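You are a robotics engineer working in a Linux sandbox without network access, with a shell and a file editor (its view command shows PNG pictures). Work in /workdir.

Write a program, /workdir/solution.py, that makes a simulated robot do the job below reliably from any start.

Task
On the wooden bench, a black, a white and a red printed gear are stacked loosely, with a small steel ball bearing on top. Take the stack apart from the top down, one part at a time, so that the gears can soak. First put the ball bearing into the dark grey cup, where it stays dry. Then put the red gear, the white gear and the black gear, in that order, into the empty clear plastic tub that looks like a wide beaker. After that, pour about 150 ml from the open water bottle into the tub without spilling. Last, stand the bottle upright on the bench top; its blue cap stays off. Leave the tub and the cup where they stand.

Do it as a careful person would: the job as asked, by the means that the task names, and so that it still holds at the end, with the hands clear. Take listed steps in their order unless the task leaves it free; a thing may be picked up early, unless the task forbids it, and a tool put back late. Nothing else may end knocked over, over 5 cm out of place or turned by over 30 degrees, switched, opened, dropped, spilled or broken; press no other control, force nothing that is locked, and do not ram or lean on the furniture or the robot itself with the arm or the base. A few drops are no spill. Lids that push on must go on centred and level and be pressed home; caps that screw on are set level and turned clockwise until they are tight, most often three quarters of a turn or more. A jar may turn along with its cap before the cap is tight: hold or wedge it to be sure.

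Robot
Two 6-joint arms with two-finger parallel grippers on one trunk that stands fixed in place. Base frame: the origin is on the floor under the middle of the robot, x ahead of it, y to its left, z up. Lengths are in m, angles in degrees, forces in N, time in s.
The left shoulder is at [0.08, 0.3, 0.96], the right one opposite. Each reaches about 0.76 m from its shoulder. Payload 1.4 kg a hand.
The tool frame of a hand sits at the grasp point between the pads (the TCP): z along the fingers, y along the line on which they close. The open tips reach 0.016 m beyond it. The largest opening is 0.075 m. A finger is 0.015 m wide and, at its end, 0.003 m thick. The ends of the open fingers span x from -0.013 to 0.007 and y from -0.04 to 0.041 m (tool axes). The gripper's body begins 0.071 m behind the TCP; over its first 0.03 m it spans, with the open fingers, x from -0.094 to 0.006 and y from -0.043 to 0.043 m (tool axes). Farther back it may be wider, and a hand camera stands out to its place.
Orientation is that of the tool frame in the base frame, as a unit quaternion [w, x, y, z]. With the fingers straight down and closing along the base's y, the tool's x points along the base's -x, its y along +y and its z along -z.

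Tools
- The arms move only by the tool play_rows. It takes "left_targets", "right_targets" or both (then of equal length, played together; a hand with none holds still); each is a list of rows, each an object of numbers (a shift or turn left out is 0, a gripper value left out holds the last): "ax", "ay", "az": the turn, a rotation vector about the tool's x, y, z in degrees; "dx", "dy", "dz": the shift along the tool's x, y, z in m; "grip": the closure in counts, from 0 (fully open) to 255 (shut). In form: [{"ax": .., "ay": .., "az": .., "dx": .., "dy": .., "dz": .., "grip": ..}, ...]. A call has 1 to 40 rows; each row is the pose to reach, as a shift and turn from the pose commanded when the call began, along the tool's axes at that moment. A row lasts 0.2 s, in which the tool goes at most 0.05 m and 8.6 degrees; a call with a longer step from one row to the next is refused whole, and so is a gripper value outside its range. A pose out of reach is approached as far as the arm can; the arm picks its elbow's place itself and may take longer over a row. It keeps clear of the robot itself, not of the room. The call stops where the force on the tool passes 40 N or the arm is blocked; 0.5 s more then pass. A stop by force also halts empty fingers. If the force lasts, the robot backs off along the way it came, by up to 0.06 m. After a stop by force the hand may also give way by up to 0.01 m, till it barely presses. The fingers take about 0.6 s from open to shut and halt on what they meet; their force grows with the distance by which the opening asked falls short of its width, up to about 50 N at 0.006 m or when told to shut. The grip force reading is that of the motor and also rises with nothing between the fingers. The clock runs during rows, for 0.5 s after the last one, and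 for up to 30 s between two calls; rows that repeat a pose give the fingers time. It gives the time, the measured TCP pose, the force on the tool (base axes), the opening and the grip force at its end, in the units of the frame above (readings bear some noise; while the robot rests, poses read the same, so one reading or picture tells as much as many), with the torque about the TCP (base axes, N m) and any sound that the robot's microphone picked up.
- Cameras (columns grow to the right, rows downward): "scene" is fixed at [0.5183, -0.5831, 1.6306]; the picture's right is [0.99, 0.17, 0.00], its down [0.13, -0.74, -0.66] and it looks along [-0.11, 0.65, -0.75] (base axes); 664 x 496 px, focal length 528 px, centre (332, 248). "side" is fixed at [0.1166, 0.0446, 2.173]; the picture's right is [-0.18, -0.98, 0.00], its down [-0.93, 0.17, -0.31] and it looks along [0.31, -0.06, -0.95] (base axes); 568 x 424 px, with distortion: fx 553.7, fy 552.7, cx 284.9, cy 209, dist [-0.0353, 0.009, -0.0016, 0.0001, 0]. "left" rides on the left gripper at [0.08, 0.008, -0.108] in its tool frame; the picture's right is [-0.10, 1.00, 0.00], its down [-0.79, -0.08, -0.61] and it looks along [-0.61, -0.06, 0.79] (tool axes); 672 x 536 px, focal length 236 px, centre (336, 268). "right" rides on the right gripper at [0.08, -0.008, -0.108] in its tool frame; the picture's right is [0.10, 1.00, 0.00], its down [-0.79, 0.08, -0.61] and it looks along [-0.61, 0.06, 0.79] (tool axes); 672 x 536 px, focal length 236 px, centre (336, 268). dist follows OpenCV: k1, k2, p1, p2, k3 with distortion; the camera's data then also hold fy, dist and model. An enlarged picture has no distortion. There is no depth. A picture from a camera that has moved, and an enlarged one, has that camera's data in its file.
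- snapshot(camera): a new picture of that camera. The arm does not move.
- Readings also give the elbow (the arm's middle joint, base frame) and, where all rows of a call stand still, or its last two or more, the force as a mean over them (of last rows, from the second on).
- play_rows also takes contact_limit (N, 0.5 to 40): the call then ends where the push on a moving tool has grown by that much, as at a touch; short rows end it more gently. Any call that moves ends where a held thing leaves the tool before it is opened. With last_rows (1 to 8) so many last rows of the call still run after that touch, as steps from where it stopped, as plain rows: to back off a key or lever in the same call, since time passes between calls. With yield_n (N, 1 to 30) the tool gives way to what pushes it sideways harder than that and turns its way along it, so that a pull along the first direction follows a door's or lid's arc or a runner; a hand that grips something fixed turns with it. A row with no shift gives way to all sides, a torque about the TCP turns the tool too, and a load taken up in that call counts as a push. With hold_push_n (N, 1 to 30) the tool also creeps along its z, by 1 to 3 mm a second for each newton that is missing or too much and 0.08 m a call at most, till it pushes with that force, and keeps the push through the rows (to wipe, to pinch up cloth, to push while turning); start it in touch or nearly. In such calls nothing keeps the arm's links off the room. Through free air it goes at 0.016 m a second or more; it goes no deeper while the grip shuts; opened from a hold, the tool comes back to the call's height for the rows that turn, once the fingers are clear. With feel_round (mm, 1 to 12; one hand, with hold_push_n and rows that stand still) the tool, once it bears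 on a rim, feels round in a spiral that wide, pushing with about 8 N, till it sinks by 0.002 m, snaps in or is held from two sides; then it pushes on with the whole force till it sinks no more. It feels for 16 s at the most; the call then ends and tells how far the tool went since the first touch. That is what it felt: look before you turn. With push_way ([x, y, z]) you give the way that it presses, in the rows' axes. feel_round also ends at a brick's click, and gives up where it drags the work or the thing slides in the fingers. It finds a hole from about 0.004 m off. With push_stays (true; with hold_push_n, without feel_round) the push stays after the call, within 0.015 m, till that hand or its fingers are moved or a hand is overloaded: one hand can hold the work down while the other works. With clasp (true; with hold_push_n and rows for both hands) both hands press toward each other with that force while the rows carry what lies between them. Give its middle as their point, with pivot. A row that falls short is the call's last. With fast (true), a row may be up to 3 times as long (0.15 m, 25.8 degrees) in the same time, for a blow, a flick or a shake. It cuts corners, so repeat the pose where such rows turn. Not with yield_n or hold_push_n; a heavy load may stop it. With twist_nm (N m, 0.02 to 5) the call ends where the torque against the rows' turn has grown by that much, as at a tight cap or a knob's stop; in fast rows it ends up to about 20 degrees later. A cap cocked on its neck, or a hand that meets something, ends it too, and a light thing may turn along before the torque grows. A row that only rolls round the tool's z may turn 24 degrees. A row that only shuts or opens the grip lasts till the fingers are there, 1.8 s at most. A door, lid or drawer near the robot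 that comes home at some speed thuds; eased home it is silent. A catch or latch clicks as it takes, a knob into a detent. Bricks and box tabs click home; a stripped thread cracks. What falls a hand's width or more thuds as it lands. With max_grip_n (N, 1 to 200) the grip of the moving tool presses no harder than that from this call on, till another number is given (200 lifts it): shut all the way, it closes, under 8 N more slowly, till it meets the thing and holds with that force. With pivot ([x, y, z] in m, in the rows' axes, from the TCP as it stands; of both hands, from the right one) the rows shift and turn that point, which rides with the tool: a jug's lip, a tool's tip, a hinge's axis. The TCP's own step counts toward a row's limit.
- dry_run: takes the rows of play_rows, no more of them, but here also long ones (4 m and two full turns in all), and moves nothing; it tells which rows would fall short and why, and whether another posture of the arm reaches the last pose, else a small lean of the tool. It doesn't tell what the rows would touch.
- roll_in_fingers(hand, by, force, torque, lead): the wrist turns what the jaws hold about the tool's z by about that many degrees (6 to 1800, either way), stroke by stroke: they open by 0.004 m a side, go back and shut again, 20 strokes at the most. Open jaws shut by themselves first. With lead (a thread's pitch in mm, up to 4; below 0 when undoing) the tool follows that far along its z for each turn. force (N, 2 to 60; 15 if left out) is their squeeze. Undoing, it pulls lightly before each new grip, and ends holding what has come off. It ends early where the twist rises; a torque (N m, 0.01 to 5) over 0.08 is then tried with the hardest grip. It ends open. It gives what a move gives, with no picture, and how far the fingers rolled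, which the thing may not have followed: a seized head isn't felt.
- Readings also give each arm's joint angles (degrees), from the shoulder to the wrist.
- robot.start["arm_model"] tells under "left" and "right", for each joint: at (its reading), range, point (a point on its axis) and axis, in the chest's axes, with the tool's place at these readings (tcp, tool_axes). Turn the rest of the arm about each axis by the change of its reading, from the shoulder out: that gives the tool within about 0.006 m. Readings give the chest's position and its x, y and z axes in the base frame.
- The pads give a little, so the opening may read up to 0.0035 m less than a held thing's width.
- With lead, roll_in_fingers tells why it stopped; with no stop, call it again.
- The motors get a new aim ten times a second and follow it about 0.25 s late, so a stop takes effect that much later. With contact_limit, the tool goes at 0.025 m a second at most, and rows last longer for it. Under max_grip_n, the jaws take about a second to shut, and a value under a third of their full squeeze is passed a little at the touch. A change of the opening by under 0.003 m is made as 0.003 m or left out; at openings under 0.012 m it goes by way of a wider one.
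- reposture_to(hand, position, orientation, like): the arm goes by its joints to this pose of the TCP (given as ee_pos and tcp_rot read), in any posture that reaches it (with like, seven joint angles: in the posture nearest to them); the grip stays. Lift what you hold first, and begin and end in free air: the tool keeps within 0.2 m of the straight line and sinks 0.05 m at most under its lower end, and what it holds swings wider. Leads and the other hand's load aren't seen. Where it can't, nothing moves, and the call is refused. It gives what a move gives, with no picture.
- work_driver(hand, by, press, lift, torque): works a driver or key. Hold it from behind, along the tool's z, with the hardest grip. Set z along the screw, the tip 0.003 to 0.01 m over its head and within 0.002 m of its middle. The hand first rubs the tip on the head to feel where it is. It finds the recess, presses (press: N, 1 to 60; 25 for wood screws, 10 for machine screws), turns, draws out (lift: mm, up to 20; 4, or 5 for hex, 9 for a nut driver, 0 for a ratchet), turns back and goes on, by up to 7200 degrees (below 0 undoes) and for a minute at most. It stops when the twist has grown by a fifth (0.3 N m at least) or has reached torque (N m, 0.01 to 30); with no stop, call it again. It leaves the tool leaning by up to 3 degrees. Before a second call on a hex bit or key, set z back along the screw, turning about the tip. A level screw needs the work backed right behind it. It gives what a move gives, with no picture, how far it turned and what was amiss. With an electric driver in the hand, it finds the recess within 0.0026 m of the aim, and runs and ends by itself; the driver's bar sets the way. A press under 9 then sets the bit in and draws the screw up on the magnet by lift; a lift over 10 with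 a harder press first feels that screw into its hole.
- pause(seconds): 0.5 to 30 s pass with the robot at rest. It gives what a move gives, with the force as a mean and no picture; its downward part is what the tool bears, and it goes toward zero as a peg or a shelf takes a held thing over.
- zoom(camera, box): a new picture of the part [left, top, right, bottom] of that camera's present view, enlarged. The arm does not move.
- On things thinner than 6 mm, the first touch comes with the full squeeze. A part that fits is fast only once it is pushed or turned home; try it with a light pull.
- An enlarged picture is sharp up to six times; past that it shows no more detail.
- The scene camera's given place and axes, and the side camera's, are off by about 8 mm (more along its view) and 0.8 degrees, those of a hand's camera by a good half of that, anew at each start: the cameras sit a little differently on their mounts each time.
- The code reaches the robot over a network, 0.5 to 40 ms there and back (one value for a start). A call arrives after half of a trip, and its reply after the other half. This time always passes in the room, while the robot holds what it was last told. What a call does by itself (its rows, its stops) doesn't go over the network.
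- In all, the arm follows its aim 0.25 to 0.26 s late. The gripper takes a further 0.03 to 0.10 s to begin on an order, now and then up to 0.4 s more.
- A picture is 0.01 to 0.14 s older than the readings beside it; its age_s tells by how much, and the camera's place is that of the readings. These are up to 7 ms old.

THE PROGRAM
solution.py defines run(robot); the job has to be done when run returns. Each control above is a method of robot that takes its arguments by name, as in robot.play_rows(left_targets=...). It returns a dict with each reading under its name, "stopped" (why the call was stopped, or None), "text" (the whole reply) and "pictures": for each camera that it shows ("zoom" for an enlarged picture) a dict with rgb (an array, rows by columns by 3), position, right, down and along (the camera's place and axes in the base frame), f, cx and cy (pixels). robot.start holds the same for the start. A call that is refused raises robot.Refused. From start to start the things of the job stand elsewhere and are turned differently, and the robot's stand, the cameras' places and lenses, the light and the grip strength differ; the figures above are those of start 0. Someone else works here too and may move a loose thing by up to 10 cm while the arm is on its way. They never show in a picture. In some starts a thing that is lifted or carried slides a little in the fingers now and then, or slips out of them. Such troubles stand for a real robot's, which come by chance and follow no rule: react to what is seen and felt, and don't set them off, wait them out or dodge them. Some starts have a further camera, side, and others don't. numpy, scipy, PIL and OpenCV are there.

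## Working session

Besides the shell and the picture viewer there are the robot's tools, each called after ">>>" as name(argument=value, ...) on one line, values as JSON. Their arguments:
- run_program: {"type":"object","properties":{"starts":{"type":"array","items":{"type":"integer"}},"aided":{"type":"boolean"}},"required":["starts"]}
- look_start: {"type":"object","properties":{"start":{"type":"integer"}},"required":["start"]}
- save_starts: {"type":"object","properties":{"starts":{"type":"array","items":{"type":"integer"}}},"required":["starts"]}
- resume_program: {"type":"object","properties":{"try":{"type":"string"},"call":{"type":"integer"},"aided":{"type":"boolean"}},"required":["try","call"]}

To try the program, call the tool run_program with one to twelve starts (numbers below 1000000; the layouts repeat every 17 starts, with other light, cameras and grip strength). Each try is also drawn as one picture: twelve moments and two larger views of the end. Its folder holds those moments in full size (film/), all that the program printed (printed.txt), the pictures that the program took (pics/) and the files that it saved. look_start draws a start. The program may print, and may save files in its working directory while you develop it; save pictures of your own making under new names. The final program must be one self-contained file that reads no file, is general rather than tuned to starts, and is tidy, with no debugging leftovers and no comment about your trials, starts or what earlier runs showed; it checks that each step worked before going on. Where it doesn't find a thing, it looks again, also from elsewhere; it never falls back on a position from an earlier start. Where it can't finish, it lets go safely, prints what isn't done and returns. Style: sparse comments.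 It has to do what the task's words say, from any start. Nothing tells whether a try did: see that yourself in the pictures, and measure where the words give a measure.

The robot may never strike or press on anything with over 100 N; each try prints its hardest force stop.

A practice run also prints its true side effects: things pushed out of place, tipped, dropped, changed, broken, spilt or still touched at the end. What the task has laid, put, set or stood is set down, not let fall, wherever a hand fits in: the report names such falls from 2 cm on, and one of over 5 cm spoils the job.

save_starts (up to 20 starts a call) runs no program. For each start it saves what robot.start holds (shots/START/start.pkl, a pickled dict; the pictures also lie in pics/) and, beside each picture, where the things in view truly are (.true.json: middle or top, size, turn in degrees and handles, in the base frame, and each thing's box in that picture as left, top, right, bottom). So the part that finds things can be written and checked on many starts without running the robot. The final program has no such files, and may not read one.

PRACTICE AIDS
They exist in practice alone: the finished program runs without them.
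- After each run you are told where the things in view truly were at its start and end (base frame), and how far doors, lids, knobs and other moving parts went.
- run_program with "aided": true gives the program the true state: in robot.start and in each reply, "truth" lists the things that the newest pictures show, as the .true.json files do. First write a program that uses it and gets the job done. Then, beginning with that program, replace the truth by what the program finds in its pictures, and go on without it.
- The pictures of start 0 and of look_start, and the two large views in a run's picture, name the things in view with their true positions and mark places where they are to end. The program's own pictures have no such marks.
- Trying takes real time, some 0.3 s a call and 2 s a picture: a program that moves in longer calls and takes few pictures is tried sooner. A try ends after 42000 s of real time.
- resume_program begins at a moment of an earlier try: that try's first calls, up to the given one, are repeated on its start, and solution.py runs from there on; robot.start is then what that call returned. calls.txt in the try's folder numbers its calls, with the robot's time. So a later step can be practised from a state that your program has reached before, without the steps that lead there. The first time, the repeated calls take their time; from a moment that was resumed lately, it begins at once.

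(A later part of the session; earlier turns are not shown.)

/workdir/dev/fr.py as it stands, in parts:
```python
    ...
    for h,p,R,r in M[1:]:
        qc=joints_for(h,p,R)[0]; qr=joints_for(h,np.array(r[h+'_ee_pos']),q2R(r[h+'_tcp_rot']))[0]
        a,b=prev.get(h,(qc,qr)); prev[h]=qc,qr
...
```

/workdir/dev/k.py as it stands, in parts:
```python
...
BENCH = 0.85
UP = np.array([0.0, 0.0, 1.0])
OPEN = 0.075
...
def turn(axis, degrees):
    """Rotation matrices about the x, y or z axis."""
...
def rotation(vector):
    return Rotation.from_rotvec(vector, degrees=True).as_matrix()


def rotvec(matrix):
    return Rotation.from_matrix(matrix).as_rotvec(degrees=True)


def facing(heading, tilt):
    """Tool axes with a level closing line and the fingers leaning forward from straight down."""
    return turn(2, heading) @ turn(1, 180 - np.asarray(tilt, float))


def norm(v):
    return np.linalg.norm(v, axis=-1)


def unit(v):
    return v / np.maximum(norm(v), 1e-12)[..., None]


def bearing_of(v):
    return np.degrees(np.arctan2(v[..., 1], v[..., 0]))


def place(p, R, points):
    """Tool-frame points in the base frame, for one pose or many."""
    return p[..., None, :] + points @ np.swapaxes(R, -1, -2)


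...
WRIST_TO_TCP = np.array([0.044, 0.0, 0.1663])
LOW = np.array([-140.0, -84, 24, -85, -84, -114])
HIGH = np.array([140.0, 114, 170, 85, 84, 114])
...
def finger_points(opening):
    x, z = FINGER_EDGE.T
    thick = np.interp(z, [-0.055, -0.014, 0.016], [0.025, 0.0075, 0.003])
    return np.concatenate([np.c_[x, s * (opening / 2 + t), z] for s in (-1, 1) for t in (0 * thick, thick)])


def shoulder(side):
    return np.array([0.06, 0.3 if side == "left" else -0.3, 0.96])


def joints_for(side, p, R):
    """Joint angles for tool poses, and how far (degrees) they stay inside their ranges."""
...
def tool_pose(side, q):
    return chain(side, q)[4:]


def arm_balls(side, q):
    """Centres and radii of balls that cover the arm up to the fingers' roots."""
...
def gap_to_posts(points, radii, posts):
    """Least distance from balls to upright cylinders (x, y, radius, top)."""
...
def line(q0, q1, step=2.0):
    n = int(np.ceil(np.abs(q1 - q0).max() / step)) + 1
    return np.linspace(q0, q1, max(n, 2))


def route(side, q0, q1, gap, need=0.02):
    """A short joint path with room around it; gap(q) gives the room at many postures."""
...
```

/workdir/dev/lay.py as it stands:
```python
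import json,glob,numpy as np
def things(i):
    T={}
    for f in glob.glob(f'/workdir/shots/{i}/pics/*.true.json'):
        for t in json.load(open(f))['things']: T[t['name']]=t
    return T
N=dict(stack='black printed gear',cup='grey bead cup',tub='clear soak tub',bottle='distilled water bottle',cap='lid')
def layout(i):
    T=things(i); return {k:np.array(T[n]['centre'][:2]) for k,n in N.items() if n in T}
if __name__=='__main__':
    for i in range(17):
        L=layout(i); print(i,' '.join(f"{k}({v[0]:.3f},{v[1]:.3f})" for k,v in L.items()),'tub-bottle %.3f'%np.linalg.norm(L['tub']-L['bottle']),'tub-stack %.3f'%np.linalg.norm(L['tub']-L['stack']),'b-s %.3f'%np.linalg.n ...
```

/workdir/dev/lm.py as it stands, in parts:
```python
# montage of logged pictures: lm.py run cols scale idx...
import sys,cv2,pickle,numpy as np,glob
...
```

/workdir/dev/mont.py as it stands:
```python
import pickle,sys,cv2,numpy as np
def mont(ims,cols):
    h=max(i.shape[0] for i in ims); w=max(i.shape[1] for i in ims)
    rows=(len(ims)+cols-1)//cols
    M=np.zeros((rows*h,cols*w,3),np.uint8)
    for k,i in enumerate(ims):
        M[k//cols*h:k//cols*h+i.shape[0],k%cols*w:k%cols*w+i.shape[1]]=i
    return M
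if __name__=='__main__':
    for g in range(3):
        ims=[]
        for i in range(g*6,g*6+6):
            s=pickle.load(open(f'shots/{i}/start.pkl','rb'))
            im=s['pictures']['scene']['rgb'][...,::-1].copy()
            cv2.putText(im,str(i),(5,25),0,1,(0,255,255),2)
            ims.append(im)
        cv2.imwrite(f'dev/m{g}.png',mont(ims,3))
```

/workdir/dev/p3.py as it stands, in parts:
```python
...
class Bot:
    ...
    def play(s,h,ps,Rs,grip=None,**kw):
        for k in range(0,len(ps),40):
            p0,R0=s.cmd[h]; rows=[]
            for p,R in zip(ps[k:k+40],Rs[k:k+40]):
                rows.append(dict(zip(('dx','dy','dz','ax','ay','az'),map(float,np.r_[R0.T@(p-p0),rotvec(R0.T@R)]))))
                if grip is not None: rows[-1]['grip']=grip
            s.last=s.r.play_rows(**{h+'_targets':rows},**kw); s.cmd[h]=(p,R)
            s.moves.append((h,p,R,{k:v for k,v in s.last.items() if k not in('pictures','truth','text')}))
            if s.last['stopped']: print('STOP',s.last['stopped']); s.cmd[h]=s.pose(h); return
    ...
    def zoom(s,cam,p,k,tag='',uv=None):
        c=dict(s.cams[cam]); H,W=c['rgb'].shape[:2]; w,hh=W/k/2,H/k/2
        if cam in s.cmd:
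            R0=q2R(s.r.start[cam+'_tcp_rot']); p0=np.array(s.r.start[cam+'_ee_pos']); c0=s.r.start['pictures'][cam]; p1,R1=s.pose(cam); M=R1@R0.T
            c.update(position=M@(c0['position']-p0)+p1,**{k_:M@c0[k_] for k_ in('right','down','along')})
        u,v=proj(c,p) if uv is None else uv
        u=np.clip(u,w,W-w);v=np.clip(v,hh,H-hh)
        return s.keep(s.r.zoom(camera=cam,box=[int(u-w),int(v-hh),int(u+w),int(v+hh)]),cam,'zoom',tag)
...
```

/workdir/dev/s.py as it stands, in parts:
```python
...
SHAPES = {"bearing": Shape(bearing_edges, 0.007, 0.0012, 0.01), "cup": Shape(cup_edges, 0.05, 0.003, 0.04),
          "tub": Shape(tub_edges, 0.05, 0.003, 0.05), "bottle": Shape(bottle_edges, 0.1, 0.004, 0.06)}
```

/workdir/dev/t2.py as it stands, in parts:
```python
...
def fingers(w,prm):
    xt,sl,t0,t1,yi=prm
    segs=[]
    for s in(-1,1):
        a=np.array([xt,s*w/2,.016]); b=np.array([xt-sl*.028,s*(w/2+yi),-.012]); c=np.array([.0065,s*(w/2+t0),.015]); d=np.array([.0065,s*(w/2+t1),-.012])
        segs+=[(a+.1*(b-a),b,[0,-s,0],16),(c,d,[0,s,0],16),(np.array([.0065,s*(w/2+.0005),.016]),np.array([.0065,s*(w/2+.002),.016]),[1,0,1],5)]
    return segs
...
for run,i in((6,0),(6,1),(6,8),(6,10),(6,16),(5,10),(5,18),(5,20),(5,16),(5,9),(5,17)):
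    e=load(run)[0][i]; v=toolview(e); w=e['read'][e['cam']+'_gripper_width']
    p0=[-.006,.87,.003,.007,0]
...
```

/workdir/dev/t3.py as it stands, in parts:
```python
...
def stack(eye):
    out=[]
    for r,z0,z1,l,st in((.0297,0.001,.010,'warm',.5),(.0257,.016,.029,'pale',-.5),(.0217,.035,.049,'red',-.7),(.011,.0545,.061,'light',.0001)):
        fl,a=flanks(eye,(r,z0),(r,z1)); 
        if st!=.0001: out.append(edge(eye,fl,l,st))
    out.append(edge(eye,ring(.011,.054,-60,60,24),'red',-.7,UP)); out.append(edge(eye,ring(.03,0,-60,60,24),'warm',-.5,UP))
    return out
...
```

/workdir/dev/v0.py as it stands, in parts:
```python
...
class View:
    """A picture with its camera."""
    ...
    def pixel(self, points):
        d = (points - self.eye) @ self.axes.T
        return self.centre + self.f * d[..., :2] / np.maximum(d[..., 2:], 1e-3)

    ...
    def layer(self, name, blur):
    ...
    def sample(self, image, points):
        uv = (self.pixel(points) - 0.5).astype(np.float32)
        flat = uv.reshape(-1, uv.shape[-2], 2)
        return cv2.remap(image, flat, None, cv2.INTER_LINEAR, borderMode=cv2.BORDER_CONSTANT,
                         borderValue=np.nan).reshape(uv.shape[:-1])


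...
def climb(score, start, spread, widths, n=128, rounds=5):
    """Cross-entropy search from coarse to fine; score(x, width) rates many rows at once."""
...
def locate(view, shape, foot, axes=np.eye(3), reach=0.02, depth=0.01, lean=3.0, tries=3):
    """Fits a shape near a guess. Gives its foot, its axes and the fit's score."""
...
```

View /workdir/dev/a.png

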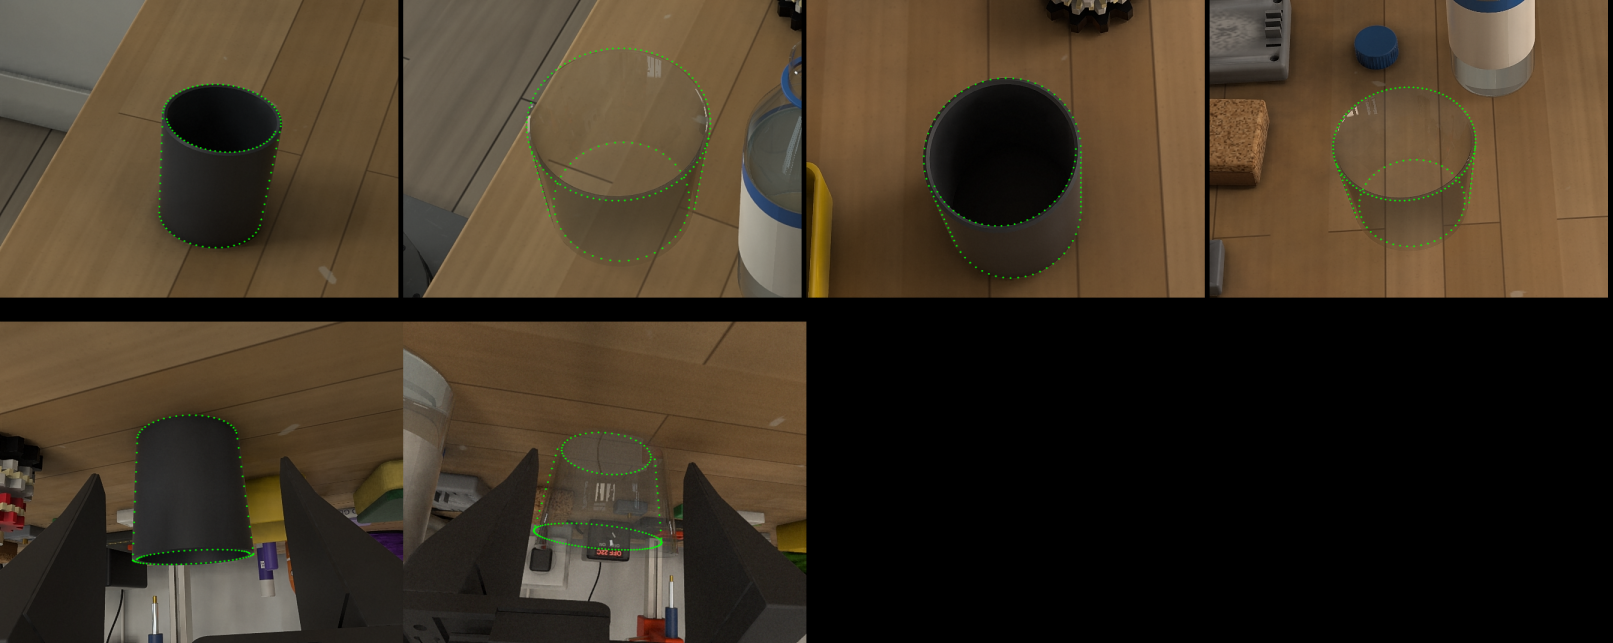

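```bash
cd /workdir; sed -i 's/LOW = np.array(\[-140.0, -84, 24,/LOW = np.array([-140.0, -84, 30,/' dev/k.py
cat > dev/a.py <<'E'


# ---------------------------------------------------------------- the arm

SLACK = np.array([0.15, 0.6, 0.3, 0.26, 0.22, 0.2])


class Trouble(Exception):
    """A step can't go on as planned."""


class Slipped(Trouble):
    """The held thing has left the fingers."""


def zoom_on(robot, camera, view, point, radius):
    """An enlarged picture of the ball of this radius round a point."""
    half = np.clip(view.f * radius / norm(point - view.eye) / view.size[1], 1 / 12, 0.5) * view.size
    middle = np.clip(view.pixel(point), half, view.size - half)
    box = np.clip(np.round([middle - half, middle + half]), 0, view.size).astype(int)
    return View(robot.zoom(camera=camera, box=box.ravel().tolist())["pictures"]["zoom"])


def sweep(p0, R0, p1, R1, n=24):
    t = np.linspace(0, 1, n)[:, None]
    return p0 + t * (p1 - p0), R0 @ rotation(t * rotvec(R0.T @ R1))


class Arm:
    """One arm. Its poses are the readings, turned by the lean that its camera last found."""

    def __init__(self, robot, side):
        self.robot, self.side, self.reply = robot, side, robot.start
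        self.aim = p, R = self.read()
        self.slack, self.lean, self.shift = np.zeros(6), np.eye(3), np.zeros(3)
        self.camera = View(robot.start["pictures"][side])
        self.eye, self.eye_axes = (self.camera.eye - p) @ R, self.camera.axes @ R

    def read(self):
        w, x, y, z = self.reply[self.side + "_tcp_rot"]
        return np.array(self.reply[self.side + "_ee_pos"], float), Rotation.from_quat([x, y, z, w]).as_matrix()

    def pose(self):
        p, R = self.read()
        return p, self.lean @ R

    def posture(self):
        return joints_for(self.side, *self.pose())[0]

    def width(self):
        return self.reply[self.side + "_gripper_width"]

    def play(self, rows, **options):
        self.reply = self.robot.play_rows(**{self.side + "_targets": rows}, **options)
        return self.reply["stopped"]

    def follow(self, qs, pace=1.0, **options):
        """Runs along a joint path, leading each joint by its sag and its slack."""
        p, R = tool_pose(self.side, np.array(qs))
        steps = np.maximum(norm(np.diff(p, axis=0)) / 0.03, norm(rotvec(np.swapaxes(R[:-1], 1, 2) @ R[1:])) / 6)
        way = np.r_[0, np.cumsum(steps + 1e-9)]
        t = np.linspace(0, 1, int(np.ceil(1.3 * way[-1] / pace)) + 1)[1:]
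        t = way[-1] * (0.4 * t + 0.6 * t * t * (3 - 2 * t))
        qs = np.array([np.interp(t, way, q) for q in joints_for(self.side, p, self.lean.T @ R)[0].T]).T
        here = joints_for(self.side, *self.read())[0]
        sag = np.clip(joints_for(self.side, *self.aim)[0] - here - SLACK * self.slack, -3, 3)
        aims = []
        for q, step in zip(qs, np.diff(qs, axis=0, prepend=[here])):
            self.slack = np.clip(self.slack + step / 0.15, -1, 1)
            aims.append(tool_pose(self.side, q + sag + SLACK * self.slack))
        for k in range(0, len(aims), 40):
            p0, R0 = self.aim
            rows = [dict(zip(("dx", "dy", "dz", "ax", "ay", "az"), np.r_[(p - p0) @ R0, rotvec(R0.T @ R)].tolist()))
                    for p, R in aims[k:k + 40]]
            self.aim = aims[k + len(rows) - 1]
            stopped = self.play(rows, **options)
            if stopped:
                self.aim = self.read()
                raise Trouble(f"the {self.side} arm was stopped: {stopped}")

    def slide(self, p, R=None, pace=1.0, **options):
        """Moves in a straight line."""
        p0, R0 = self.pose()
        self.follow(joints_for(self.side, *sweep(p0, R0, p, R0 if R is None else R))[0], pace, **options)

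    def settle(self, p, R, within=0.001, pace=0.5, tries=5):
        for _ in range(tries):
            p0, R0 = self.pose()
            if norm(p - p0) < within and norm(rotvec(R0.T @ R)) < 800 * within:
                break
            self.slide(p, R, pace)

    def grip(self, opening, **options):
        self.play([{"grip": int(round(255 * (1 - np.clip(opening / OPEN, 0, 1))))}], **options)
        return self.width()

    def mounted(self, view, p, R):
        view.eye, view.axes = p + R @ (self.eye - self.shift), self.eye_axes @ R.T
        return view

    def look(self, point, radius):
        view = zoom_on(self.robot, self.side, self.mounted(self.camera, *self.pose()), point, radius)
        R = view.axes.T @ self.eye_axes
        return self.mounted(view, view.eye - R @ self.eye, self.lean @ R)

    def find_fingers(self):
        """Finds how the camera sits on its mount from the fingers' edges."""
        p, R = self.pose()
        view = self.mounted(self.look(p + R @ [0, 0, 0.005], 0.05), np.zeros(3), np.eye(3))
        points, normals = [], []
        for s in (-1, 1):
            y = s * self.width() / 2
            for a, b, out, n in (((-0.008, y, 0.0134), (-0.0276, y, -0.012), (0, -s, 0), 16),
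                                 ((0.0065, y + s * 0.0027, 0.015), (0.0065, y + s * 0.0076, -0.012), (0, s, 0), 16),
                                 ((0.0065, y + s * 0.0005, 0.016), (0.0065, y + s * 0.002, 0.016), (1, 0, 1), 5)):
                normal = unit(np.cross(np.subtract(b, a), a - view.eye))
                points += list(np.linspace(a, b, n))
                normals += n * [normal * np.sign(normal @ out)]
        points, normals = np.array(points), np.array(normals)

        def score(x, width):
            at, blur = x[:, None] + points, 4 * width * view.f
            rise = sum(view.sample(image, at + width * normals) - view.sample(image, at - width * normals)
                       for image in (view.layer("light", blur), view.layer("warm", blur))) / 0.8
            return np.nan_to_num(rise / (1 + np.abs(rise))).mean(-1)

        grid = np.stack(np.meshgrid(*3 * [np.arange(-7, 8) * 0.002]), -1).reshape(-1, 3) - self.shift
        shift, fit = climb(score, grid[np.argmax(score(grid, 0.002))], 3 * [0.001], (0.001, 0.0005, 0.00025))
        if fit > 0.2:
            self.shift = self.shift + shift
        return fit

    def measure(self, shape, foot, reach=0.02, radius=None, depth=0.012, trust=0.6, least=0.2):
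        """Locates an upright thing and learns from its axis how the hand leans."""
        view = self.look(foot + shape.middle * UP, radius or 1.4 * shape.size + reach)
        foot, axes, fit = locate(view, shape, foot, reach=reach, depth=depth, lean=2.0)
        if fit < least:
            return None
        p = self.read()[0]
        fix = rotation(trust * np.degrees(np.cross(axes[:, 2], UP)))
        self.lean = fix @ self.lean
        return p + fix @ (foot + shape.middle * axes[:, 2] - p) - shape.middle * UP
E
cat > dev/hook.py <<'E'


# ---- dev hook
import pickle, traceback
np.set_printoptions(precision=4, suppress=True, linewidth=200)
NAMES={'bearing':'ball bearing','red':'red printed gear','white':'white printed gear','black':'black printed gear','cup':'grey bead cup','tub':'clear soak tub','bottle':'distilled water bottle','cap':'lid'}
LOG=[];MOVES=[];TRUE={};TAG=['']
def slim(r): return {k:v for k,v in r.items() if k not in('pictures','truth')}
def true_foot(n):
    t=TRUE[NAMES[n]]; return np.r_[t['centre'][:2],t['foot_top_z'][0]]
class Spy:
    def __init__(s,r):
        s.r=r; s.start=r.start; s.Refused=r.Refused; s.last=r.start; s.note(r.start)
    def note(s,r):
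        for t in r.get('truth') or []: TRUE[t['name']]=t
    def __getattr__(s,name):
        f=getattr(s.r,name)
        def call(**kw):
            r=f(**kw); s.note(r)
            if name in('zoom','snapshot'):
                pic=r['pictures']['zoom' if name=='zoom' else kw['camera']]
                LOG.append(dict(tag=TAG[0],cam=kw['camera'],pic=pic,truth=r.get('truth'),T=dict(TRUE),read=slim(s.last),call=len(MOVES)+len(LOG)))
            else:
                s.last=r; MOVES.append((name,kw,slim(r),TAG[0]))
            return r
        return call
_zoom_on=zoom_on
def zoom_on(*a):
    v=_zoom_on(*a); LOG[-1]['view']=v; return v
_run=run
def run(robot):
    try: _run(Spy(robot))
    except Exception: print(traceback.format_exc()[-1500:])
    finally:
        for e in LOG:
            v=e.pop('view',None)
            if v is not None: e['raw']={k:x for k,x in e['pic'].items() if k!='rgb'}; e['pic']=dict(e['pic'],position=v.eye,right=v.axes[0],down=v.axes[1],along=v.axes[2])
        pickle.dump((LOG,MOVES),open('log.pkl','wb'))
E
cat > dev/pl.py <<'E'


# ---------------------------------------------------------------- planning

SIZES = {"cup": [(0.036, 0.075)], "tub": [(0.05, 0.075)], "bottle": [(0.033, 0.145), (0.019, 0.188)],
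         "cap": [(0.018, 0.016)], "black": [(0.03, 0.014)], "white": [(0.026, 0.02)], "red": [(0.022, 0.02)],
         "bearing": [(0.011, 0.007)]}
BOTTLE_BALLS = np.array([(0, 0, 0.02, 0.036), (0, 0, 0.055, 0.034), (0, 0, 0.09, 0.034), (0, 0, 0.12, 0.034),
                         (0, 0, 0.15, 0.024), (0, 0, 0.176, 0.018)])
BOTTLE_OUTLINE = np.array([(0.033, z) for z in np.linspace(0, 0.125, 14)]
                          + [(0.0305, 0.134), (0.025, 0.145), (0.019, 0.157), (0.017, 0.17), (0.0135, 0.188)])
LIP = np.array([0.0135, 0.0, 0.188])


def choices(*ranges):
    return [a.ravel() for a in np.meshgrid(*ranges, indexing="ij")]


def pour_poses(tips):
    """The bottle's poses at these tips, for a tub that stands on the origin and a pour along x."""
    R = turn(1, tips)
    outline = place(np.zeros(3), R, np.insert(BOTTLE_OUTLINE, 1, 0, axis=1) - LIP)
    back = np.interp(tips, [0, 20, 55], [0.09, 0.06, 0.014])
    reach = np.abs(outline[..., 0] - back[:, None]) - 0.049
    floor = np.maximum(0.04, 0.075 + 0.018 - 1.5 * np.maximum(reach - 0.012, 0))
    lips = np.c_[-back, 0 * back, (floor - outline[..., 2]).max(-1)]
    return lips - R @ LIP, R


def pour_path(tub, way, spin, hold, tips):
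    """Tool poses that tip the bottle, held at the pose hold in its own axes, towards the bearing way."""
    feet, R = pour_poses(np.asarray(tips, float))
    way, spin = turn(2, way)[..., None, :, :], turn(2, spin)[..., None, :, :]
    feet, R = tub + (way @ feet[..., None])[..., 0], way @ R @ spin
    return feet + R @ hold[0], R @ hold[1]
E
cat > dev/j0.py <<'E'


class Job:
    def __init__(self, robot):
        self.robot = robot
        self.arms = {side: Arm(robot, side) for side in ("left", "right")}
        self.scene = View(robot.start["pictures"]["scene"])
        self.at, self.back = {}, 0.6
        self.load = {}

    def posts(self, skip=()):
        posts = [(0.6, 0, 5, BENCH), (self.back + 5, 0, 5, BENCH + 0.045), (self.back + 5.13, 0, 5, BENCH + 0.35)]
        return posts + [(x, y, r, z + h) for name, (x, y, z) in self.at.items() if name not in skip for r, h in SIZES[name]]

    def room(self, arm, q, skip=(), opening=None, load=None, fingers=True):
        posts = self.posts(skip)
        p, R = tool_pose(arm.side, q)
        gap = gap_to_posts(*arm_balls(arm.side, q), posts)
        if fingers:
            gap = np.minimum(gap, gap_to_posts(place(p, R, finger_points(opening or arm.width())), 0, posts))
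        if load is not None:
            gap = np.minimum(gap, gap_to_posts(place(p, R, load[:, :3]), load[:, 3], posts))
        return gap

    def travel(self, arm, p, R, pace=1.0, skip=(), load=None):
        q, margin = joints_for(arm.side, p, R)
        path = margin > 0 and route(arm.side, arm.posture(), q, lambda q: self.room(arm, q, skip, load=load))
        if not path:
            raise Trouble(f"no way for the {arm.side} arm")
        arm.follow(np.concatenate([line(a, b, 1.0) for a, b in zip(path, path[1:])]), pace)

    def park(self, arm):
        s = 1 if arm.side == "left" else -1
        self.travel(arm, np.array([0.28, 0.4 * s, 1.0]), facing(10 * s, 20))

    def plan_pour(self, arm, hold):
        way, spin = choices(np.arange(0, 360, 10), np.arange(-120, 121, 10))
        tips = [0, 20, 40, 55, 70, 80, 90, 98]
        p, R = pour_path(self.at["tub"], way, spin, hold, tips)
        q, margin = joints_for(arm.side, p, R)
        load = np.c_[(BOTTLE_BALLS[:, :3] - hold[0]) @ hold[1], BOTTLE_BALLS[:, 3]]
        room = np.minimum(self.room(arm, q, ("bottle",), 0.066), self.room(arm, q, ("bottle", "tub"), 0.066, load)).min(-1)
        smooth = np.abs(np.diff(q, axis=1)).max((1, 2))
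        score = np.minimum(room, 0.025) + 0.001 * np.minimum(margin.min(-1), 15) - 0.0001 * smooth - (margin.min(-1) < 2)
        i = np.argmax(score)
        return way[i], spin[i], room[i], margin[i].min()

    def plan_bottle(self, arm):
        foot = self.at["bottle"]
        straight = bearing_of(foot - shoulder(arm.side))
        heading, tilt = choices(straight + np.arange(-70, 71, 5), [65, 70, 75])
        R = facing(heading, tilt)
        ahead = turn(2, heading)[..., 0]
        p = foot + 0.09 * UP + 0.005 * ahead
        stops = np.stack([p, p - 0.05 * ahead + 0.01 * UP, p + 0.05 * UP], 1)
        q, margin = joints_for(arm.side, stops, R[:, None])
        room = self.room(arm, q, ("bottle",), OPEN).min(-1)
        score = np.minimum(room, 0.02) + 0.001 * np.minimum(margin.min(-1), 10) - 0.00005 * np.abs(heading - straight) \
            - 0.0005 * np.abs(tilt - 70) - (margin.min(-1) < 2)
        i = np.argmax(score)
        return heading[i], tilt[i], room[i], margin[i].min()
E
cat > dev/t5.py <<'E'
for f in('k','v0','s','a','pl','j0','dbg'): exec(open(f'/workdir/dev/{f}.py').read())
import lay
np.set_printoptions(precision=3,suppress=True,linewidth=200)
tips=np.array([0,10,20,30,40,50,55,60,70,80,90.]); f,R=pour_poses(tips); print(np.c_[tips,f+R@LIP,f].round(3))
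class Rb: pass
for i in range(17):
    r=Rb(); r.start=pickle.load(open(f'/workdir/shots/{i}/start.pkl','rb')); J=Job(r); L=lay.layout(i)
    J.at={k:np.r_[v,BENCH] for k,v in L.items() if k!='stack'}; J.back=L['stack'][0]+.13
    for s in('right',):
        a=J.arms[s]; h,t,room,m=J.plan_bottle(a); hold=(np.array([.005,0,.09]),facing(0,t))
        print(i,s,'grasp %.0f %.0f room %.3f m %.0f'%(h,t,room,m),'pour way %.0f spin %.0f room %.3f m %.0f'%J.plan_pour(a,hold))
E
cd dev; python3 t5.py
```

```text
[[ 0.    -0.09   0.     0.267 -0.104  0.     0.079]
 [10.    -0.075  0.     0.24  -0.121  0.     0.058]
 [20.    -0.06   0.     0.223 -0.137  0.     0.051]
 [30.    -0.047  0.     0.213 -0.153  0.     0.057]
 [40.    -0.034  0.     0.197 -0.165  0.     0.061]
 [50.    -0.021  0.     0.176 -0.173  0.     0.065]
 [55.    -0.014  0.     0.164 -0.176  0.     0.067]
 [60.    -0.014  0.     0.151 -0.184  0.     0.069]
 [70.    -0.014  0.     0.127 -0.195  0.     0.076]
 [80.    -0.014  0.     0.114 -0.201  0.     0.095]
 [90.    -0.014  0.     0.105 -0.202  0.     0.118]]
0 right grasp -25 70 room 0.022 m 39 pour way 70 spin -20 room 0.028 m 18
1 right grasp 14 70 room 0.022 m 25 pour way 330 spin 20 room 0.028 m 16
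2 right grasp 78 70 room 0.020 m 15 pour way 80 spin -20 room 0.028 m 18
3 right grasp 14 70 room 0.022 m 32 pour way 100 spin -20 room 0.028 m 15
4 right grasp 7 70 room 0.022 m 39 pour way 320 spin 30 room 0.018 m 15
5 right grasp 13 70 room 0.022 m 38 pour way 320 spin 20 room 0.028 m 16
6 right grasp 41 70 room 0.022 m 43 pour way 100 spin -20 room 0.028 m 16
7 right grasp -10 70 room 0.022 m 45 pour way 80 spin -20 room 0.028 m 18
8 right grasp -1 70 room 0.022 m 21 pour way 80 spin -20 room 0.028 m 15
9 right grasp 6 70 room 0.022 m 13 pour way 310 spin 20 room 0.028 m 16
10 right grasp 1 70 room 0.022 m 20 pour way 320 spin 30 room 0.018 m 18
11 right grasp 14 70 room 0.021 m 37 pour way 70 spin -20 room 0.028 m 17
12 right grasp 1 70 room 0.022 m 33 pour way 100 spin -20 room 0.028 m 15
13 right grasp 11 70 room 0.022 m 56 pour way 100 spin -20 room 0.028 m 15
14 right grasp 4 70 room 0.022 m 42 pour way 300 spin 40 room 0.008 m 18
15 right grasp -1 70 room 0.022 m 23 pour way 300 spin 20 room 0.028 m 12
16 right grasp 6 70 room 0.022 m 60 pour way 90 spin -20 room 0.028 m 16
```

```bash
cd /workdir; sed -i 's/\[0.09, 0.06, 0.014\]/[0.11, 0.065, 0.014]/' dev/pl.py
cat > dev/e1.py <<'E'

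    def watch_pose(self, arm, point, distance, elevation, avoid=None):
        bearing, off = choices(np.arange(0, 360, 10), [0, 10, 20, 30])
        R = facing(bearing, 90 - elevation - 20 + off)
        eye = point + distance * (np.sin(np.radians(elevation)) * UP - np.cos(np.radians(elevation)) * turn(2, bearing)[..., 0])
        p = eye - R @ arm.eye
        q, margin = joints_for(arm.side, p, R)
        score = np.minimum(self.room(arm, q), 0.03) + 0.001 * np.minimum(margin, 10) - (margin < 2)
        if avoid is not None:
            d = norm(arm_balls(arm.side, q)[0][:, :, None] - avoid).min((1, 2)); d = np.minimum(d, norm(p[:, None] - avoid).min(-1) + .03)
            score += 0.5 * np.minimum(d, 0.2)
        i = np.argmax(score)
        print('watch', bearing[i], off[i], score[i], margin[i])
        return p[i], R[i]

def run(robot):
    J = Job(robot); L, A = J.arms['left'], J.arms['right']
    J.at = {k: true_foot(k) for k in NAMES if NAMES[k] in TRUE}; J.back = J.at['black'][0] + .13
    for a in (L, A):
        a.slide(a.pose()[0] + 0.05 * UP); J.park(a); TAG[0] = 'tips'; print(a.side, a.find_fingers(), a.shift)
    h, t, room, m = J.plan_bottle(A); R = facing(h, t); ahead = turn(2, h)[:, 0]
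    foot = J.at['bottle']; TAG[0] = 'bottle'
    J.travel(A, foot + .13 * UP - .075 * ahead, facing(h, 55))
    for d, up in ((.055, .01), (.03, .005), (-.005, 0)):
        f = A.measure(SHAPES['bottle'], foot, reach=.02); print('bottle', f - true_foot('bottle'), rotvec(A.lean))
        foot = f; p = foot + (.09 + up) * UP - d * ahead
        A.slide(p, R, .5); print(' first', (A.pose()[0] - p) * 1000); A.settle(p, R); print(' then', (A.pose()[0] - p) * 1000, len(MOVES))
    f = A.measure(SHAPES['bottle'], foot, reach=.01); print('bottle', f, foot, rotvec(A.lean))
    print('w', A.grip(0, max_grip_n=30), A.reply['right_grasp_force'])
    p, R = A.pose(); hold = (turn(2, -h) @ (p - foot), turn(2, -h) @ R); home = (p, R)
    TAG[0] = 'held'; A.look(foot + .1 * UP, .1)
    A.slide(p + .05 * UP, R, .5); print('lift', A.pose()[0] - p, A.reply['right_ft_force']); A.look(foot + .15 * UP, .1)
    way, spin, room, m = J.plan_pour(A, hold); print(way, spin, room, m)
    tub = J.at['tub']; load = np.c_[(BOTTLE_BALLS[:, :3] - hold[0]) @ hold[1], BOTTLE_BALLS[:, 3]]
    ps, Rs = pour_path(tub, way, spin, hold, [0, 40, 70, 90])
    A.slide(ps[0] + .06 * UP, A.pose()[1], .5); A.slide(ps[0], Rs[0], .5)
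    avoid = np.concatenate([arm_balls('right', joints_for('right', ps, Rs)[0])[0].reshape(-1, 3), place(ps, Rs, load[:, :3]).reshape(-1, 3)])
    del J.at['bottle']
    J.travel(L, *J.watch_pose(L, tub + .04 * UP, .3, 35, avoid)); TAG[0] = 'tub'
    print('tub', L.measure(SHAPES['tub'], tub, least=.1) - tub, rotvec(L.lean))
    prev = 0
    for tip in (55, 62, 66, 69, 72, 74, 76, 78, 80, 82, 84, 86, 50):
        A.follow(joints_for('right', *pour_path(tub, way, spin, hold, np.linspace(prev, tip, 20)))[0], .5 if abs(tip - prev) > 10 else .2); prev = tip
        p, R = A.pose(); TAG[0] = f'tip{tip}'
        L.look(tub + .07 * UP, .09)
        r = robot.pause(seconds=3); L.look(tub + .07 * UP, .09)
        if tip in (55, 74, 82, 50): zoom_on(robot, 'scene', J.scene, tub + .08 * UP, .13)
        print(tip, 'read %.1f' % np.degrees(np.arccos((R @ hold[1].T)[2, 2])), TRUE[NAMES['bottle']].get('tilt'), A.reply['text'][-90:] if tip == 74 else '')
    print(TRUE[NAMES['bottle']], TRUE[NAMES['tub']])
    A.follow(joints_for('right', *pour_path(tub, way, spin, hold, np.linspace(prev, 0, 20)))[0], .5)
    A.slide(ps[0] + .06 * UP, home[1], .5); A.slide(home[0] + .03 * UP, home[1], .5); A.slide(home[0], home[1], .3); A.grip(OPEN)
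    A.slide(home[0] - .06 * ahead + .01 * UP, home[1], .5); TAG[0] = 'after'; A.look(foot + .1 * UP, .1)
    zoom_on(robot, 'scene', J.scene, foot + .1 * UP, .11); zoom_on(robot, 'scene', J.scene, tub + .04 * UP, .07)
E
cat dev/{k,v0,s,a,pl,j0,e1,hook}.py > solution.py; python3 -c "import ast;ast.parse(open('solution.py').read())"
```

```text
(no output)
```

>>> run_program(starts=[0], aided=true)

```text
start 0: the program ran to its end; ended at 104 s after 88 calls; force stops 0; side effects: water bottle is still touched; picture: runs/008_start0/film.png
truly, at the start (base frame, m): ball bearing middle [0.54, -0.03, 0.907], turned -90.0 degrees; grey bead cup middle [0.502, 0.136, 0.888], turned -101.0 degrees; red printed gear middle [0.54, -0.03, 0.894], turned -90.0 degrees; clear soak tub middle [0.488, -0.242, 0.888], turned 26.0 degrees; white printed gear middle [0.54, -0.03, 0.874], turned -90.0 degrees; black printed gear middle [0.54, -0.03, 0.857], turned -90.0 degrees; distilled water bottle middle [0.635, -0.195, 0.944], turned -22.0 degrees; finishing bench top top [0.68, 0.11, 0.85], turned -90.0 degrees; lid middle [0.6, -0.38, 0.858], turned -90.0 degrees; tools drawer middle [0.623, 0.36, 0.652], slid to 0.0 (shut 0.0, open 0.38); sponge middle [0.73, 0.24, 0.866]; support scrap middle [0.695, 0.123, 0.86], turned -97.0 degrees; kitchen scale tare button middle [0.714, 0.475, 0.869], slid to -0.0 (shut 0.0, open 0.002); yellow scrap tray middle [0.725, 0.115, 0.87], turned 0.0 degrees; support scrap middle [0.725, 0.115, 0.86], turned -88.0 degrees; support scrap middle [0.755, 0.107, 0.86], turned -79.0 degrees
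truly, at the end (base frame, m): ball bearing middle [0.54, -0.03, 0.907], turned -90.0 degrees; grey bead cup middle [0.502, 0.136, 0.888], turned -101.0 degrees; red printed gear middle [0.54, -0.03, 0.894], turned -90.0 degrees; clear soak tub middle [0.488, -0.242, 0.888], turned 26.0 degrees; white printed gear middle [0.54, -0.03, 0.874], turned -90.0 degrees; black printed gear middle [0.54, -0.03, 0.857], turned -90.0 degrees; distilled water bottle middle [0.412, -0.137, 1.0], turned -37.0 degrees; finishing bench top top [0.68, 0.11, 0.85], turned -90.0 degrees; brass insert of the green block middle [0.715, -0.1, 0.866], slid to 0.0 (shut 0.0, open 0.006); lid middle [0.6, -0.38, 0.858], turned -90.0 degrees; green printed block middle [0.715, -0.1, 0.857], turned -90.0 degrees; brass insert of the grey block middle [0.725, -0.18, 0.866], slid to 0.0 (shut 0.0, open 0.006); grey printed block middle [0.725, -0.18, 0.857], turned -90.0 degrees; white printed block middle [0.72, -0.02, 0.857], turned -90.0 degrees; sanding block middle [0.74, -0.29, 0.865], turned -5.0 degrees; support scrap middle [0.695, 0.123, 0.86], turned -97.0 degrees
truly, parts that move: tools drawer slides from 0 (shut) to 380 (open) mm: 0 at the start, 0 to 0 on the way, 0 at the end; kitchen scale tare button slides from 0 (shut) to 2 (open) mm: -0 at the start, -0 to -0 on the way, -0 at the end; brass insert of the grey block slides from 0 (shut) to 6 (open) mm: 0 at the start, 0 to 0 on the way, 0 at the end; brass insert of the green block slides from 0 (shut) to 6 (open) mm: 0 at the start, 0 to 0 on the way, 0 at the end; insert press switch turns from -35 (shut) to 35 (open) degrees: -35 at the start, -35 to -35 on the way, -35 at the end
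81079 [-0.0001 -0.0028 -0.0046]
bottle [0.0023 0.0035 0.0037] [-0.3575  1.2186  0.    ]
 first [-2.8293  0.3635 -0.0768]
 then [0.1707 1.9635 1.4232] 11
bottle [0.0007 0.0028 0.0031] [-0.3254  1.6708  0.0018]
 first [ 0.3822 -1.5045  0.5425]
 then [ 0.7822  0.4955 -0.2575] 13
bottle [0.0013 0.0007 0.0027] [-0.1819  1.4917  0.0033]
 first [-1.6684  0.8493  1.2409]
 then [ 0.0316 -0.3507 -0.6591] 16
bottle [ 0.6369 -0.1962  0.8531] [ 0.6363 -0.1943  0.8527] [-0.4723  1.1886 -0.0009]
w 0.0621 28.3
lift [-0.0087 -0.0027  0.0174] [-0.6, 0.3, -7.1]
300 20 0.027824446216831302 15.01297809904041
watch 280 30 0.05172193145242022 22.59748588059975
tub [-0.0096  0.0165  0.0284] [ 0.8537 -0.6572  0.    ]
55 read 12.1 12 
62 read 12.5 12 
66 read 12.5 12 
69 read 12.6 12 
72 read 12.6 12 
74 read 13.9 13 [0.0, -0.0, 0.9599]
chest axes: [[1.0, 0.0, -0.0001], [0.0, 1.0, 0.0], [0.0001, 0.0, 1.0]]
76 read 14.1 14 
78 read 14.1 14 
80 read 14.2 14 
82 read 15.0 15 
84 read 16.9 16 
86 read 16.9 16 
50 read 11.9 12 
{'name': 'distilled water bottle', 'centre': [0.416, -0.146, 1.001], 'size': [0.066, 0.066, 0.188], 'yaw': -43.0, 'tilt': 12, 'foot_top_z': [0.9, 1.102]} {'name': 'clear soak tub', 'centre': [0.488, -0.242, 0.888], 'size': [0.1, 0.098, 0.075], 'yaw': 26.0, 'tilt': 0, 'foot_top_z': [0.85, 0.925]}
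Traceback (most recent call last):
  File "solution.py", line 671, in run
    try: _run(Spy(robot))
         ~~~~^^^^^^^^^^^^
  File "solution.py", line 637, in run
    A.slide(ps[0] + .06 * UP, home[1], .5); A.slide(home[0] + .03 * UP, home[1], .5); A.slide(home[0], home[1], .3); A.grip(OPEN)
    ~~~~~~~^^^^^^^^^^^^^^^^^^^^^^^^^^^^^^^
  File "solution.py", line 432, in slide
    self.follow(joints_for(self.side, *sweep(p0, R0, p, R0 if R is None else R))[0], pace, **options)
    ~~~~~~~~~~~^^^^^^^^^^^^^^^^^^^^^^^^^^^^^^^^^^^^^^^^^^^^^^^^^^^^^^^^^^^^^^^^^^^^^^^^^^^^^^^^^^^^^^
  File "solution.py", line 424, in follow
    stopped = self.play(rows, **options)
  File "solution.py", line 402, in play
    self.reply = self.robot.play_rows(**{self.side + "_targets": rows}, **options)
                 ~~~~~~~~~~~~~~~~~~~~^^^^^^^^^^^^^^^^^^^^^^^^^^^^^^^^^^^^^^^^^^^^^
  File "solution.py", line 658, in call
    r=f(**kw); s.note(r)
Refused: row 1 steps farther than a row can; nothing moved
```

```bash
cd /workdir; cat > dev/mv.py <<'E'
import sys,pickle,glob,numpy as np
exec(open('/workdir/dev/k.py').read()); exec(open('/workdir/dev/dbg.py').read())
np.set_printoptions(precision=3,suppress=True,linewidth=220)
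L,M=load(sys.argv[1]); a,b=(int(sys.argv[2]),int(sys.argv[3])) if len(sys.argv)>2 else (0,999)
for i,(name,kw,r,tag) in enumerate(M):
    if not a<=i<b: continue
    h='left' if 'left_targets' in kw else 'right'; rows=kw.get(h+'_targets',[])
    t=r['text'].split('\n')[0][:230] if len(sys.argv)>4 else ''
    print(i,tag,h[0],len(rows),'t%.0f'%r['clock'],np.array(r[h+'_ee_pos']),np.array(r[h+'_joint angles']).round(0),np.array(r[h+'_ft_force']).round(0),r[h+'_gripper_width'],r['stopped'] or '',t)
E
python3 dev/mv.py 8 16 28 t
```

```text
16 bottle r 1 t23 [ 0.64  -0.197  0.941] [ 20.  38.   0.  90. -11. 131.  18.] [-4. -1.  0.] 0.0621  clock: 23.2
17 held r 5 t25 [ 0.632 -0.2    0.958] [ 20.  36.   0.  85.   1. 130.  18.] [-1.  0. -7.] 0.0619  clock: 24.8
18 held r 20 t30 [ 0.431 -0.133  1.053] [ 42.   2.   0. 104.  30. 147.  39.] [ 2. -0. -6.] 0.0619  clock: 29.9
19 held r 8 t32 [ 0.431 -0.134  0.985] [ 44.  16.   0. 101.  44. 159.  72.] [-3. -9. -6.] 0.0619  clock: 32.0
20 held l 28 t39 [ 0.497 -0.098  1.089] [ 35.  36.   0.  52.  34.  57. -23.] [5. 7. 2.] 0.0745  clock: 38.6
21 tub r 24 t41 [ 0.425 -0.152  0.986] [ 39.  12.   0. 100.  49. 147.  71.] [-6.  0. -5.] 0.0615  clock: 41.1
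22 tip55 r 0 t45 [ 0.425 -0.152  0.986] [ 39.  12.   0. 100.  49. 147.  71.] [-4. -0. -5.] 0.0615  clock: 44.6
23 tip55 r 8 t46 [ 0.424 -0.152  0.986] [ 39.  12.   0. 100.  49. 146.  71.] [-5. -1. -5.] 0.0615  clock: 45.5
24 tip62 r 0 t49 [ 0.424 -0.152  0.986] [ 39.  12.   0. 100.  49. 146.  71.] [-5. -0. -5.] 0.0615  clock: 49.0
25 tip62 r 5 t50 [ 0.424 -0.152  0.986] [ 39.  12.   0. 100.  49. 146.  71.] [-5. -0. -6.] 0.0615  clock: 49.8
26 tip66 r 0 t53 [ 0.424 -0.153  0.986] [ 39.  12.   0. 100.  49. 146.  71.] [-6. -1. -5.] 0.0615  clock: 53.4
27 tip66 r 4 t54 [ 0.424 -0.153  0.986] [ 39.  12.   0. 100.  49. 146.  71.] [-6.  0. -6.] 0.0615  clock: 54.1
```

View /workdir/runs/008_start0/film.png

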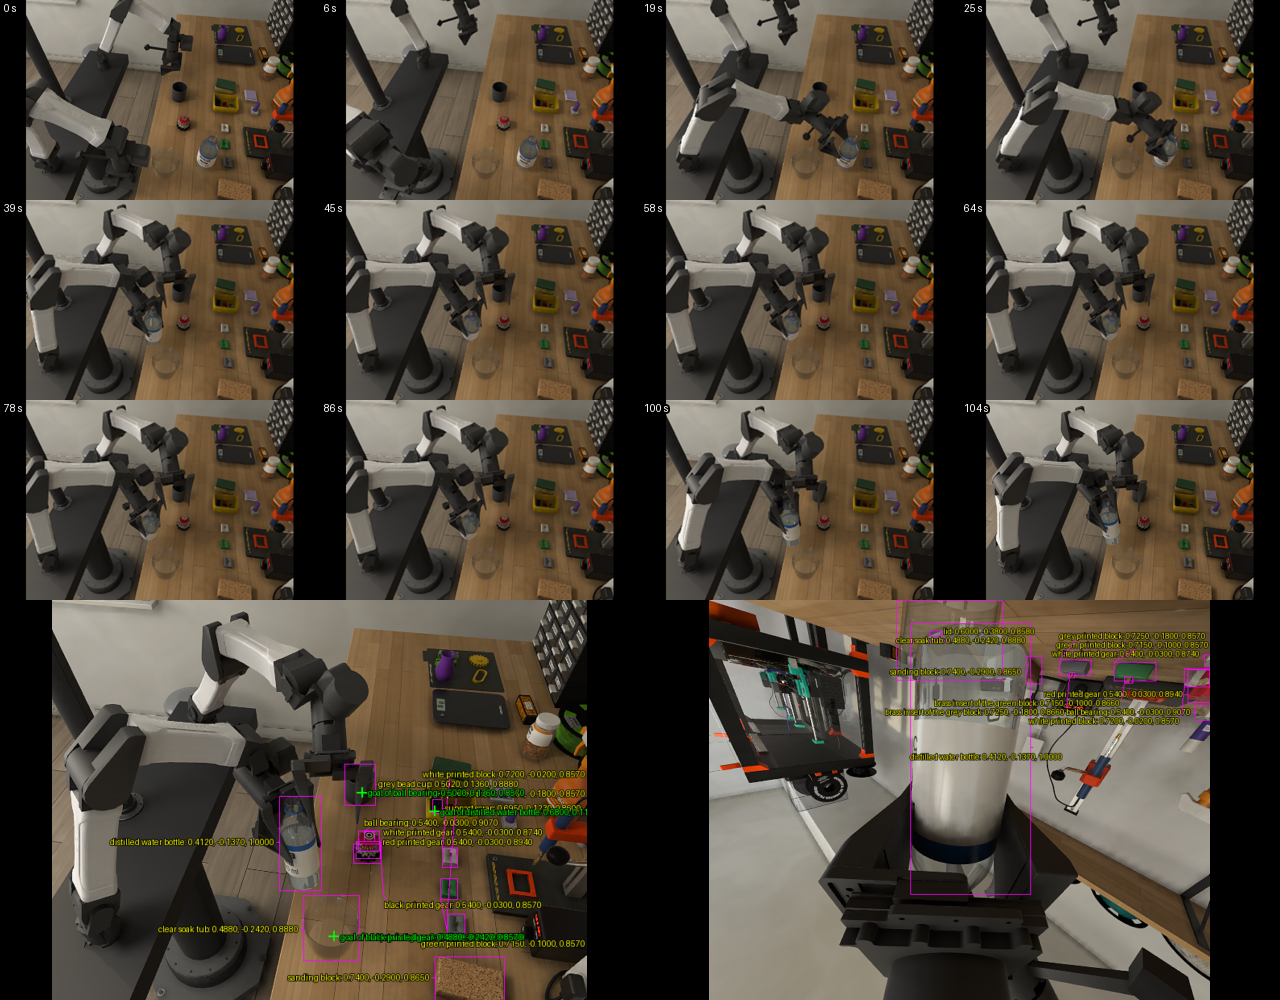

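```bash
cd /workdir; python3 - <<'E'
exec(open('/workdir/dev/k.py').read()); exec(open('/workdir/dev/dbg.py').read())
L,M=load(8)
print(M[21][2]['text']); print(M[21][2].keys())
print([m[2]['text'].split('chest axes')[1][60:] for m in M[16:24]])
E
```

```text
clock: 41.1
left_ee_pos: [0.4994, -0.1112, 1.0992]
left_tcp_rot: [0.461, 0.528, 0.647, -0.299]
left_ft_force: [2.7, 4.0, 1.0]
left_ft_torque: [0.04, 0.12, -0.11]
left_gripper_width: 0.0745
left_grasp_force: 0.0
left_joint angles: [35.8, 36.5, 0.0, 51.6, 30.1, 57.0, -22.5]
left_elbow: [0.2031, 0.1971, 1.172]
right_ee_pos: [0.4246, -0.1519, 0.9859]
right_tcp_rot: [0.467, 0.314, 0.813, -0.148]
right_ft_force: [-5.7, 0.5, -4.8]
right_ft_torque: [0.11, -0.73, 0.13]
right_gripper_width: 0.0615
right_grasp_force: 29.6
right_joint angles: [39.3, 12.1, 0.0, 100.4, 48.6, 146.6, 71.2]
right_elbow: [0.1181, -0.2521, 1.2178]
right hand out of reach, approached as far as the arm can: row 9 (row 9: the arm would meet the other arm; short by 0.004 m and 5.0 degrees)
right joints allow a turn about the tool's z of: [40.0, 0.0]
chest position: [0.0, -0.0, 0.9599]
chest axes: [[1.0, 0.0, -0.0001], [0.0, 1.0, 0.0], [0.0001, 0.0, 1.0]]
dict_keys(['stopped', 'text', 'clock', 'left_ee_pos', 'left_tcp_rot', 'left_ft_force', 'left_ft_torque', 'left_gripper_width', 'left_grasp_force', 'left_joint angles', 'left_elbow', 'right_ee_pos', 'right_tcp_rot', 'right_ft_force', 'right_ft_torque', 'right_gripper_width', 'right_grasp_force', 'right_joint angles', 'right_elbow', 'right hand out of reach, approached as far as the arm can', "right joints allow a turn about the tool's z of", 'chest position', 'chest axes'])
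['', '', '', '', '', '', '', '']
```

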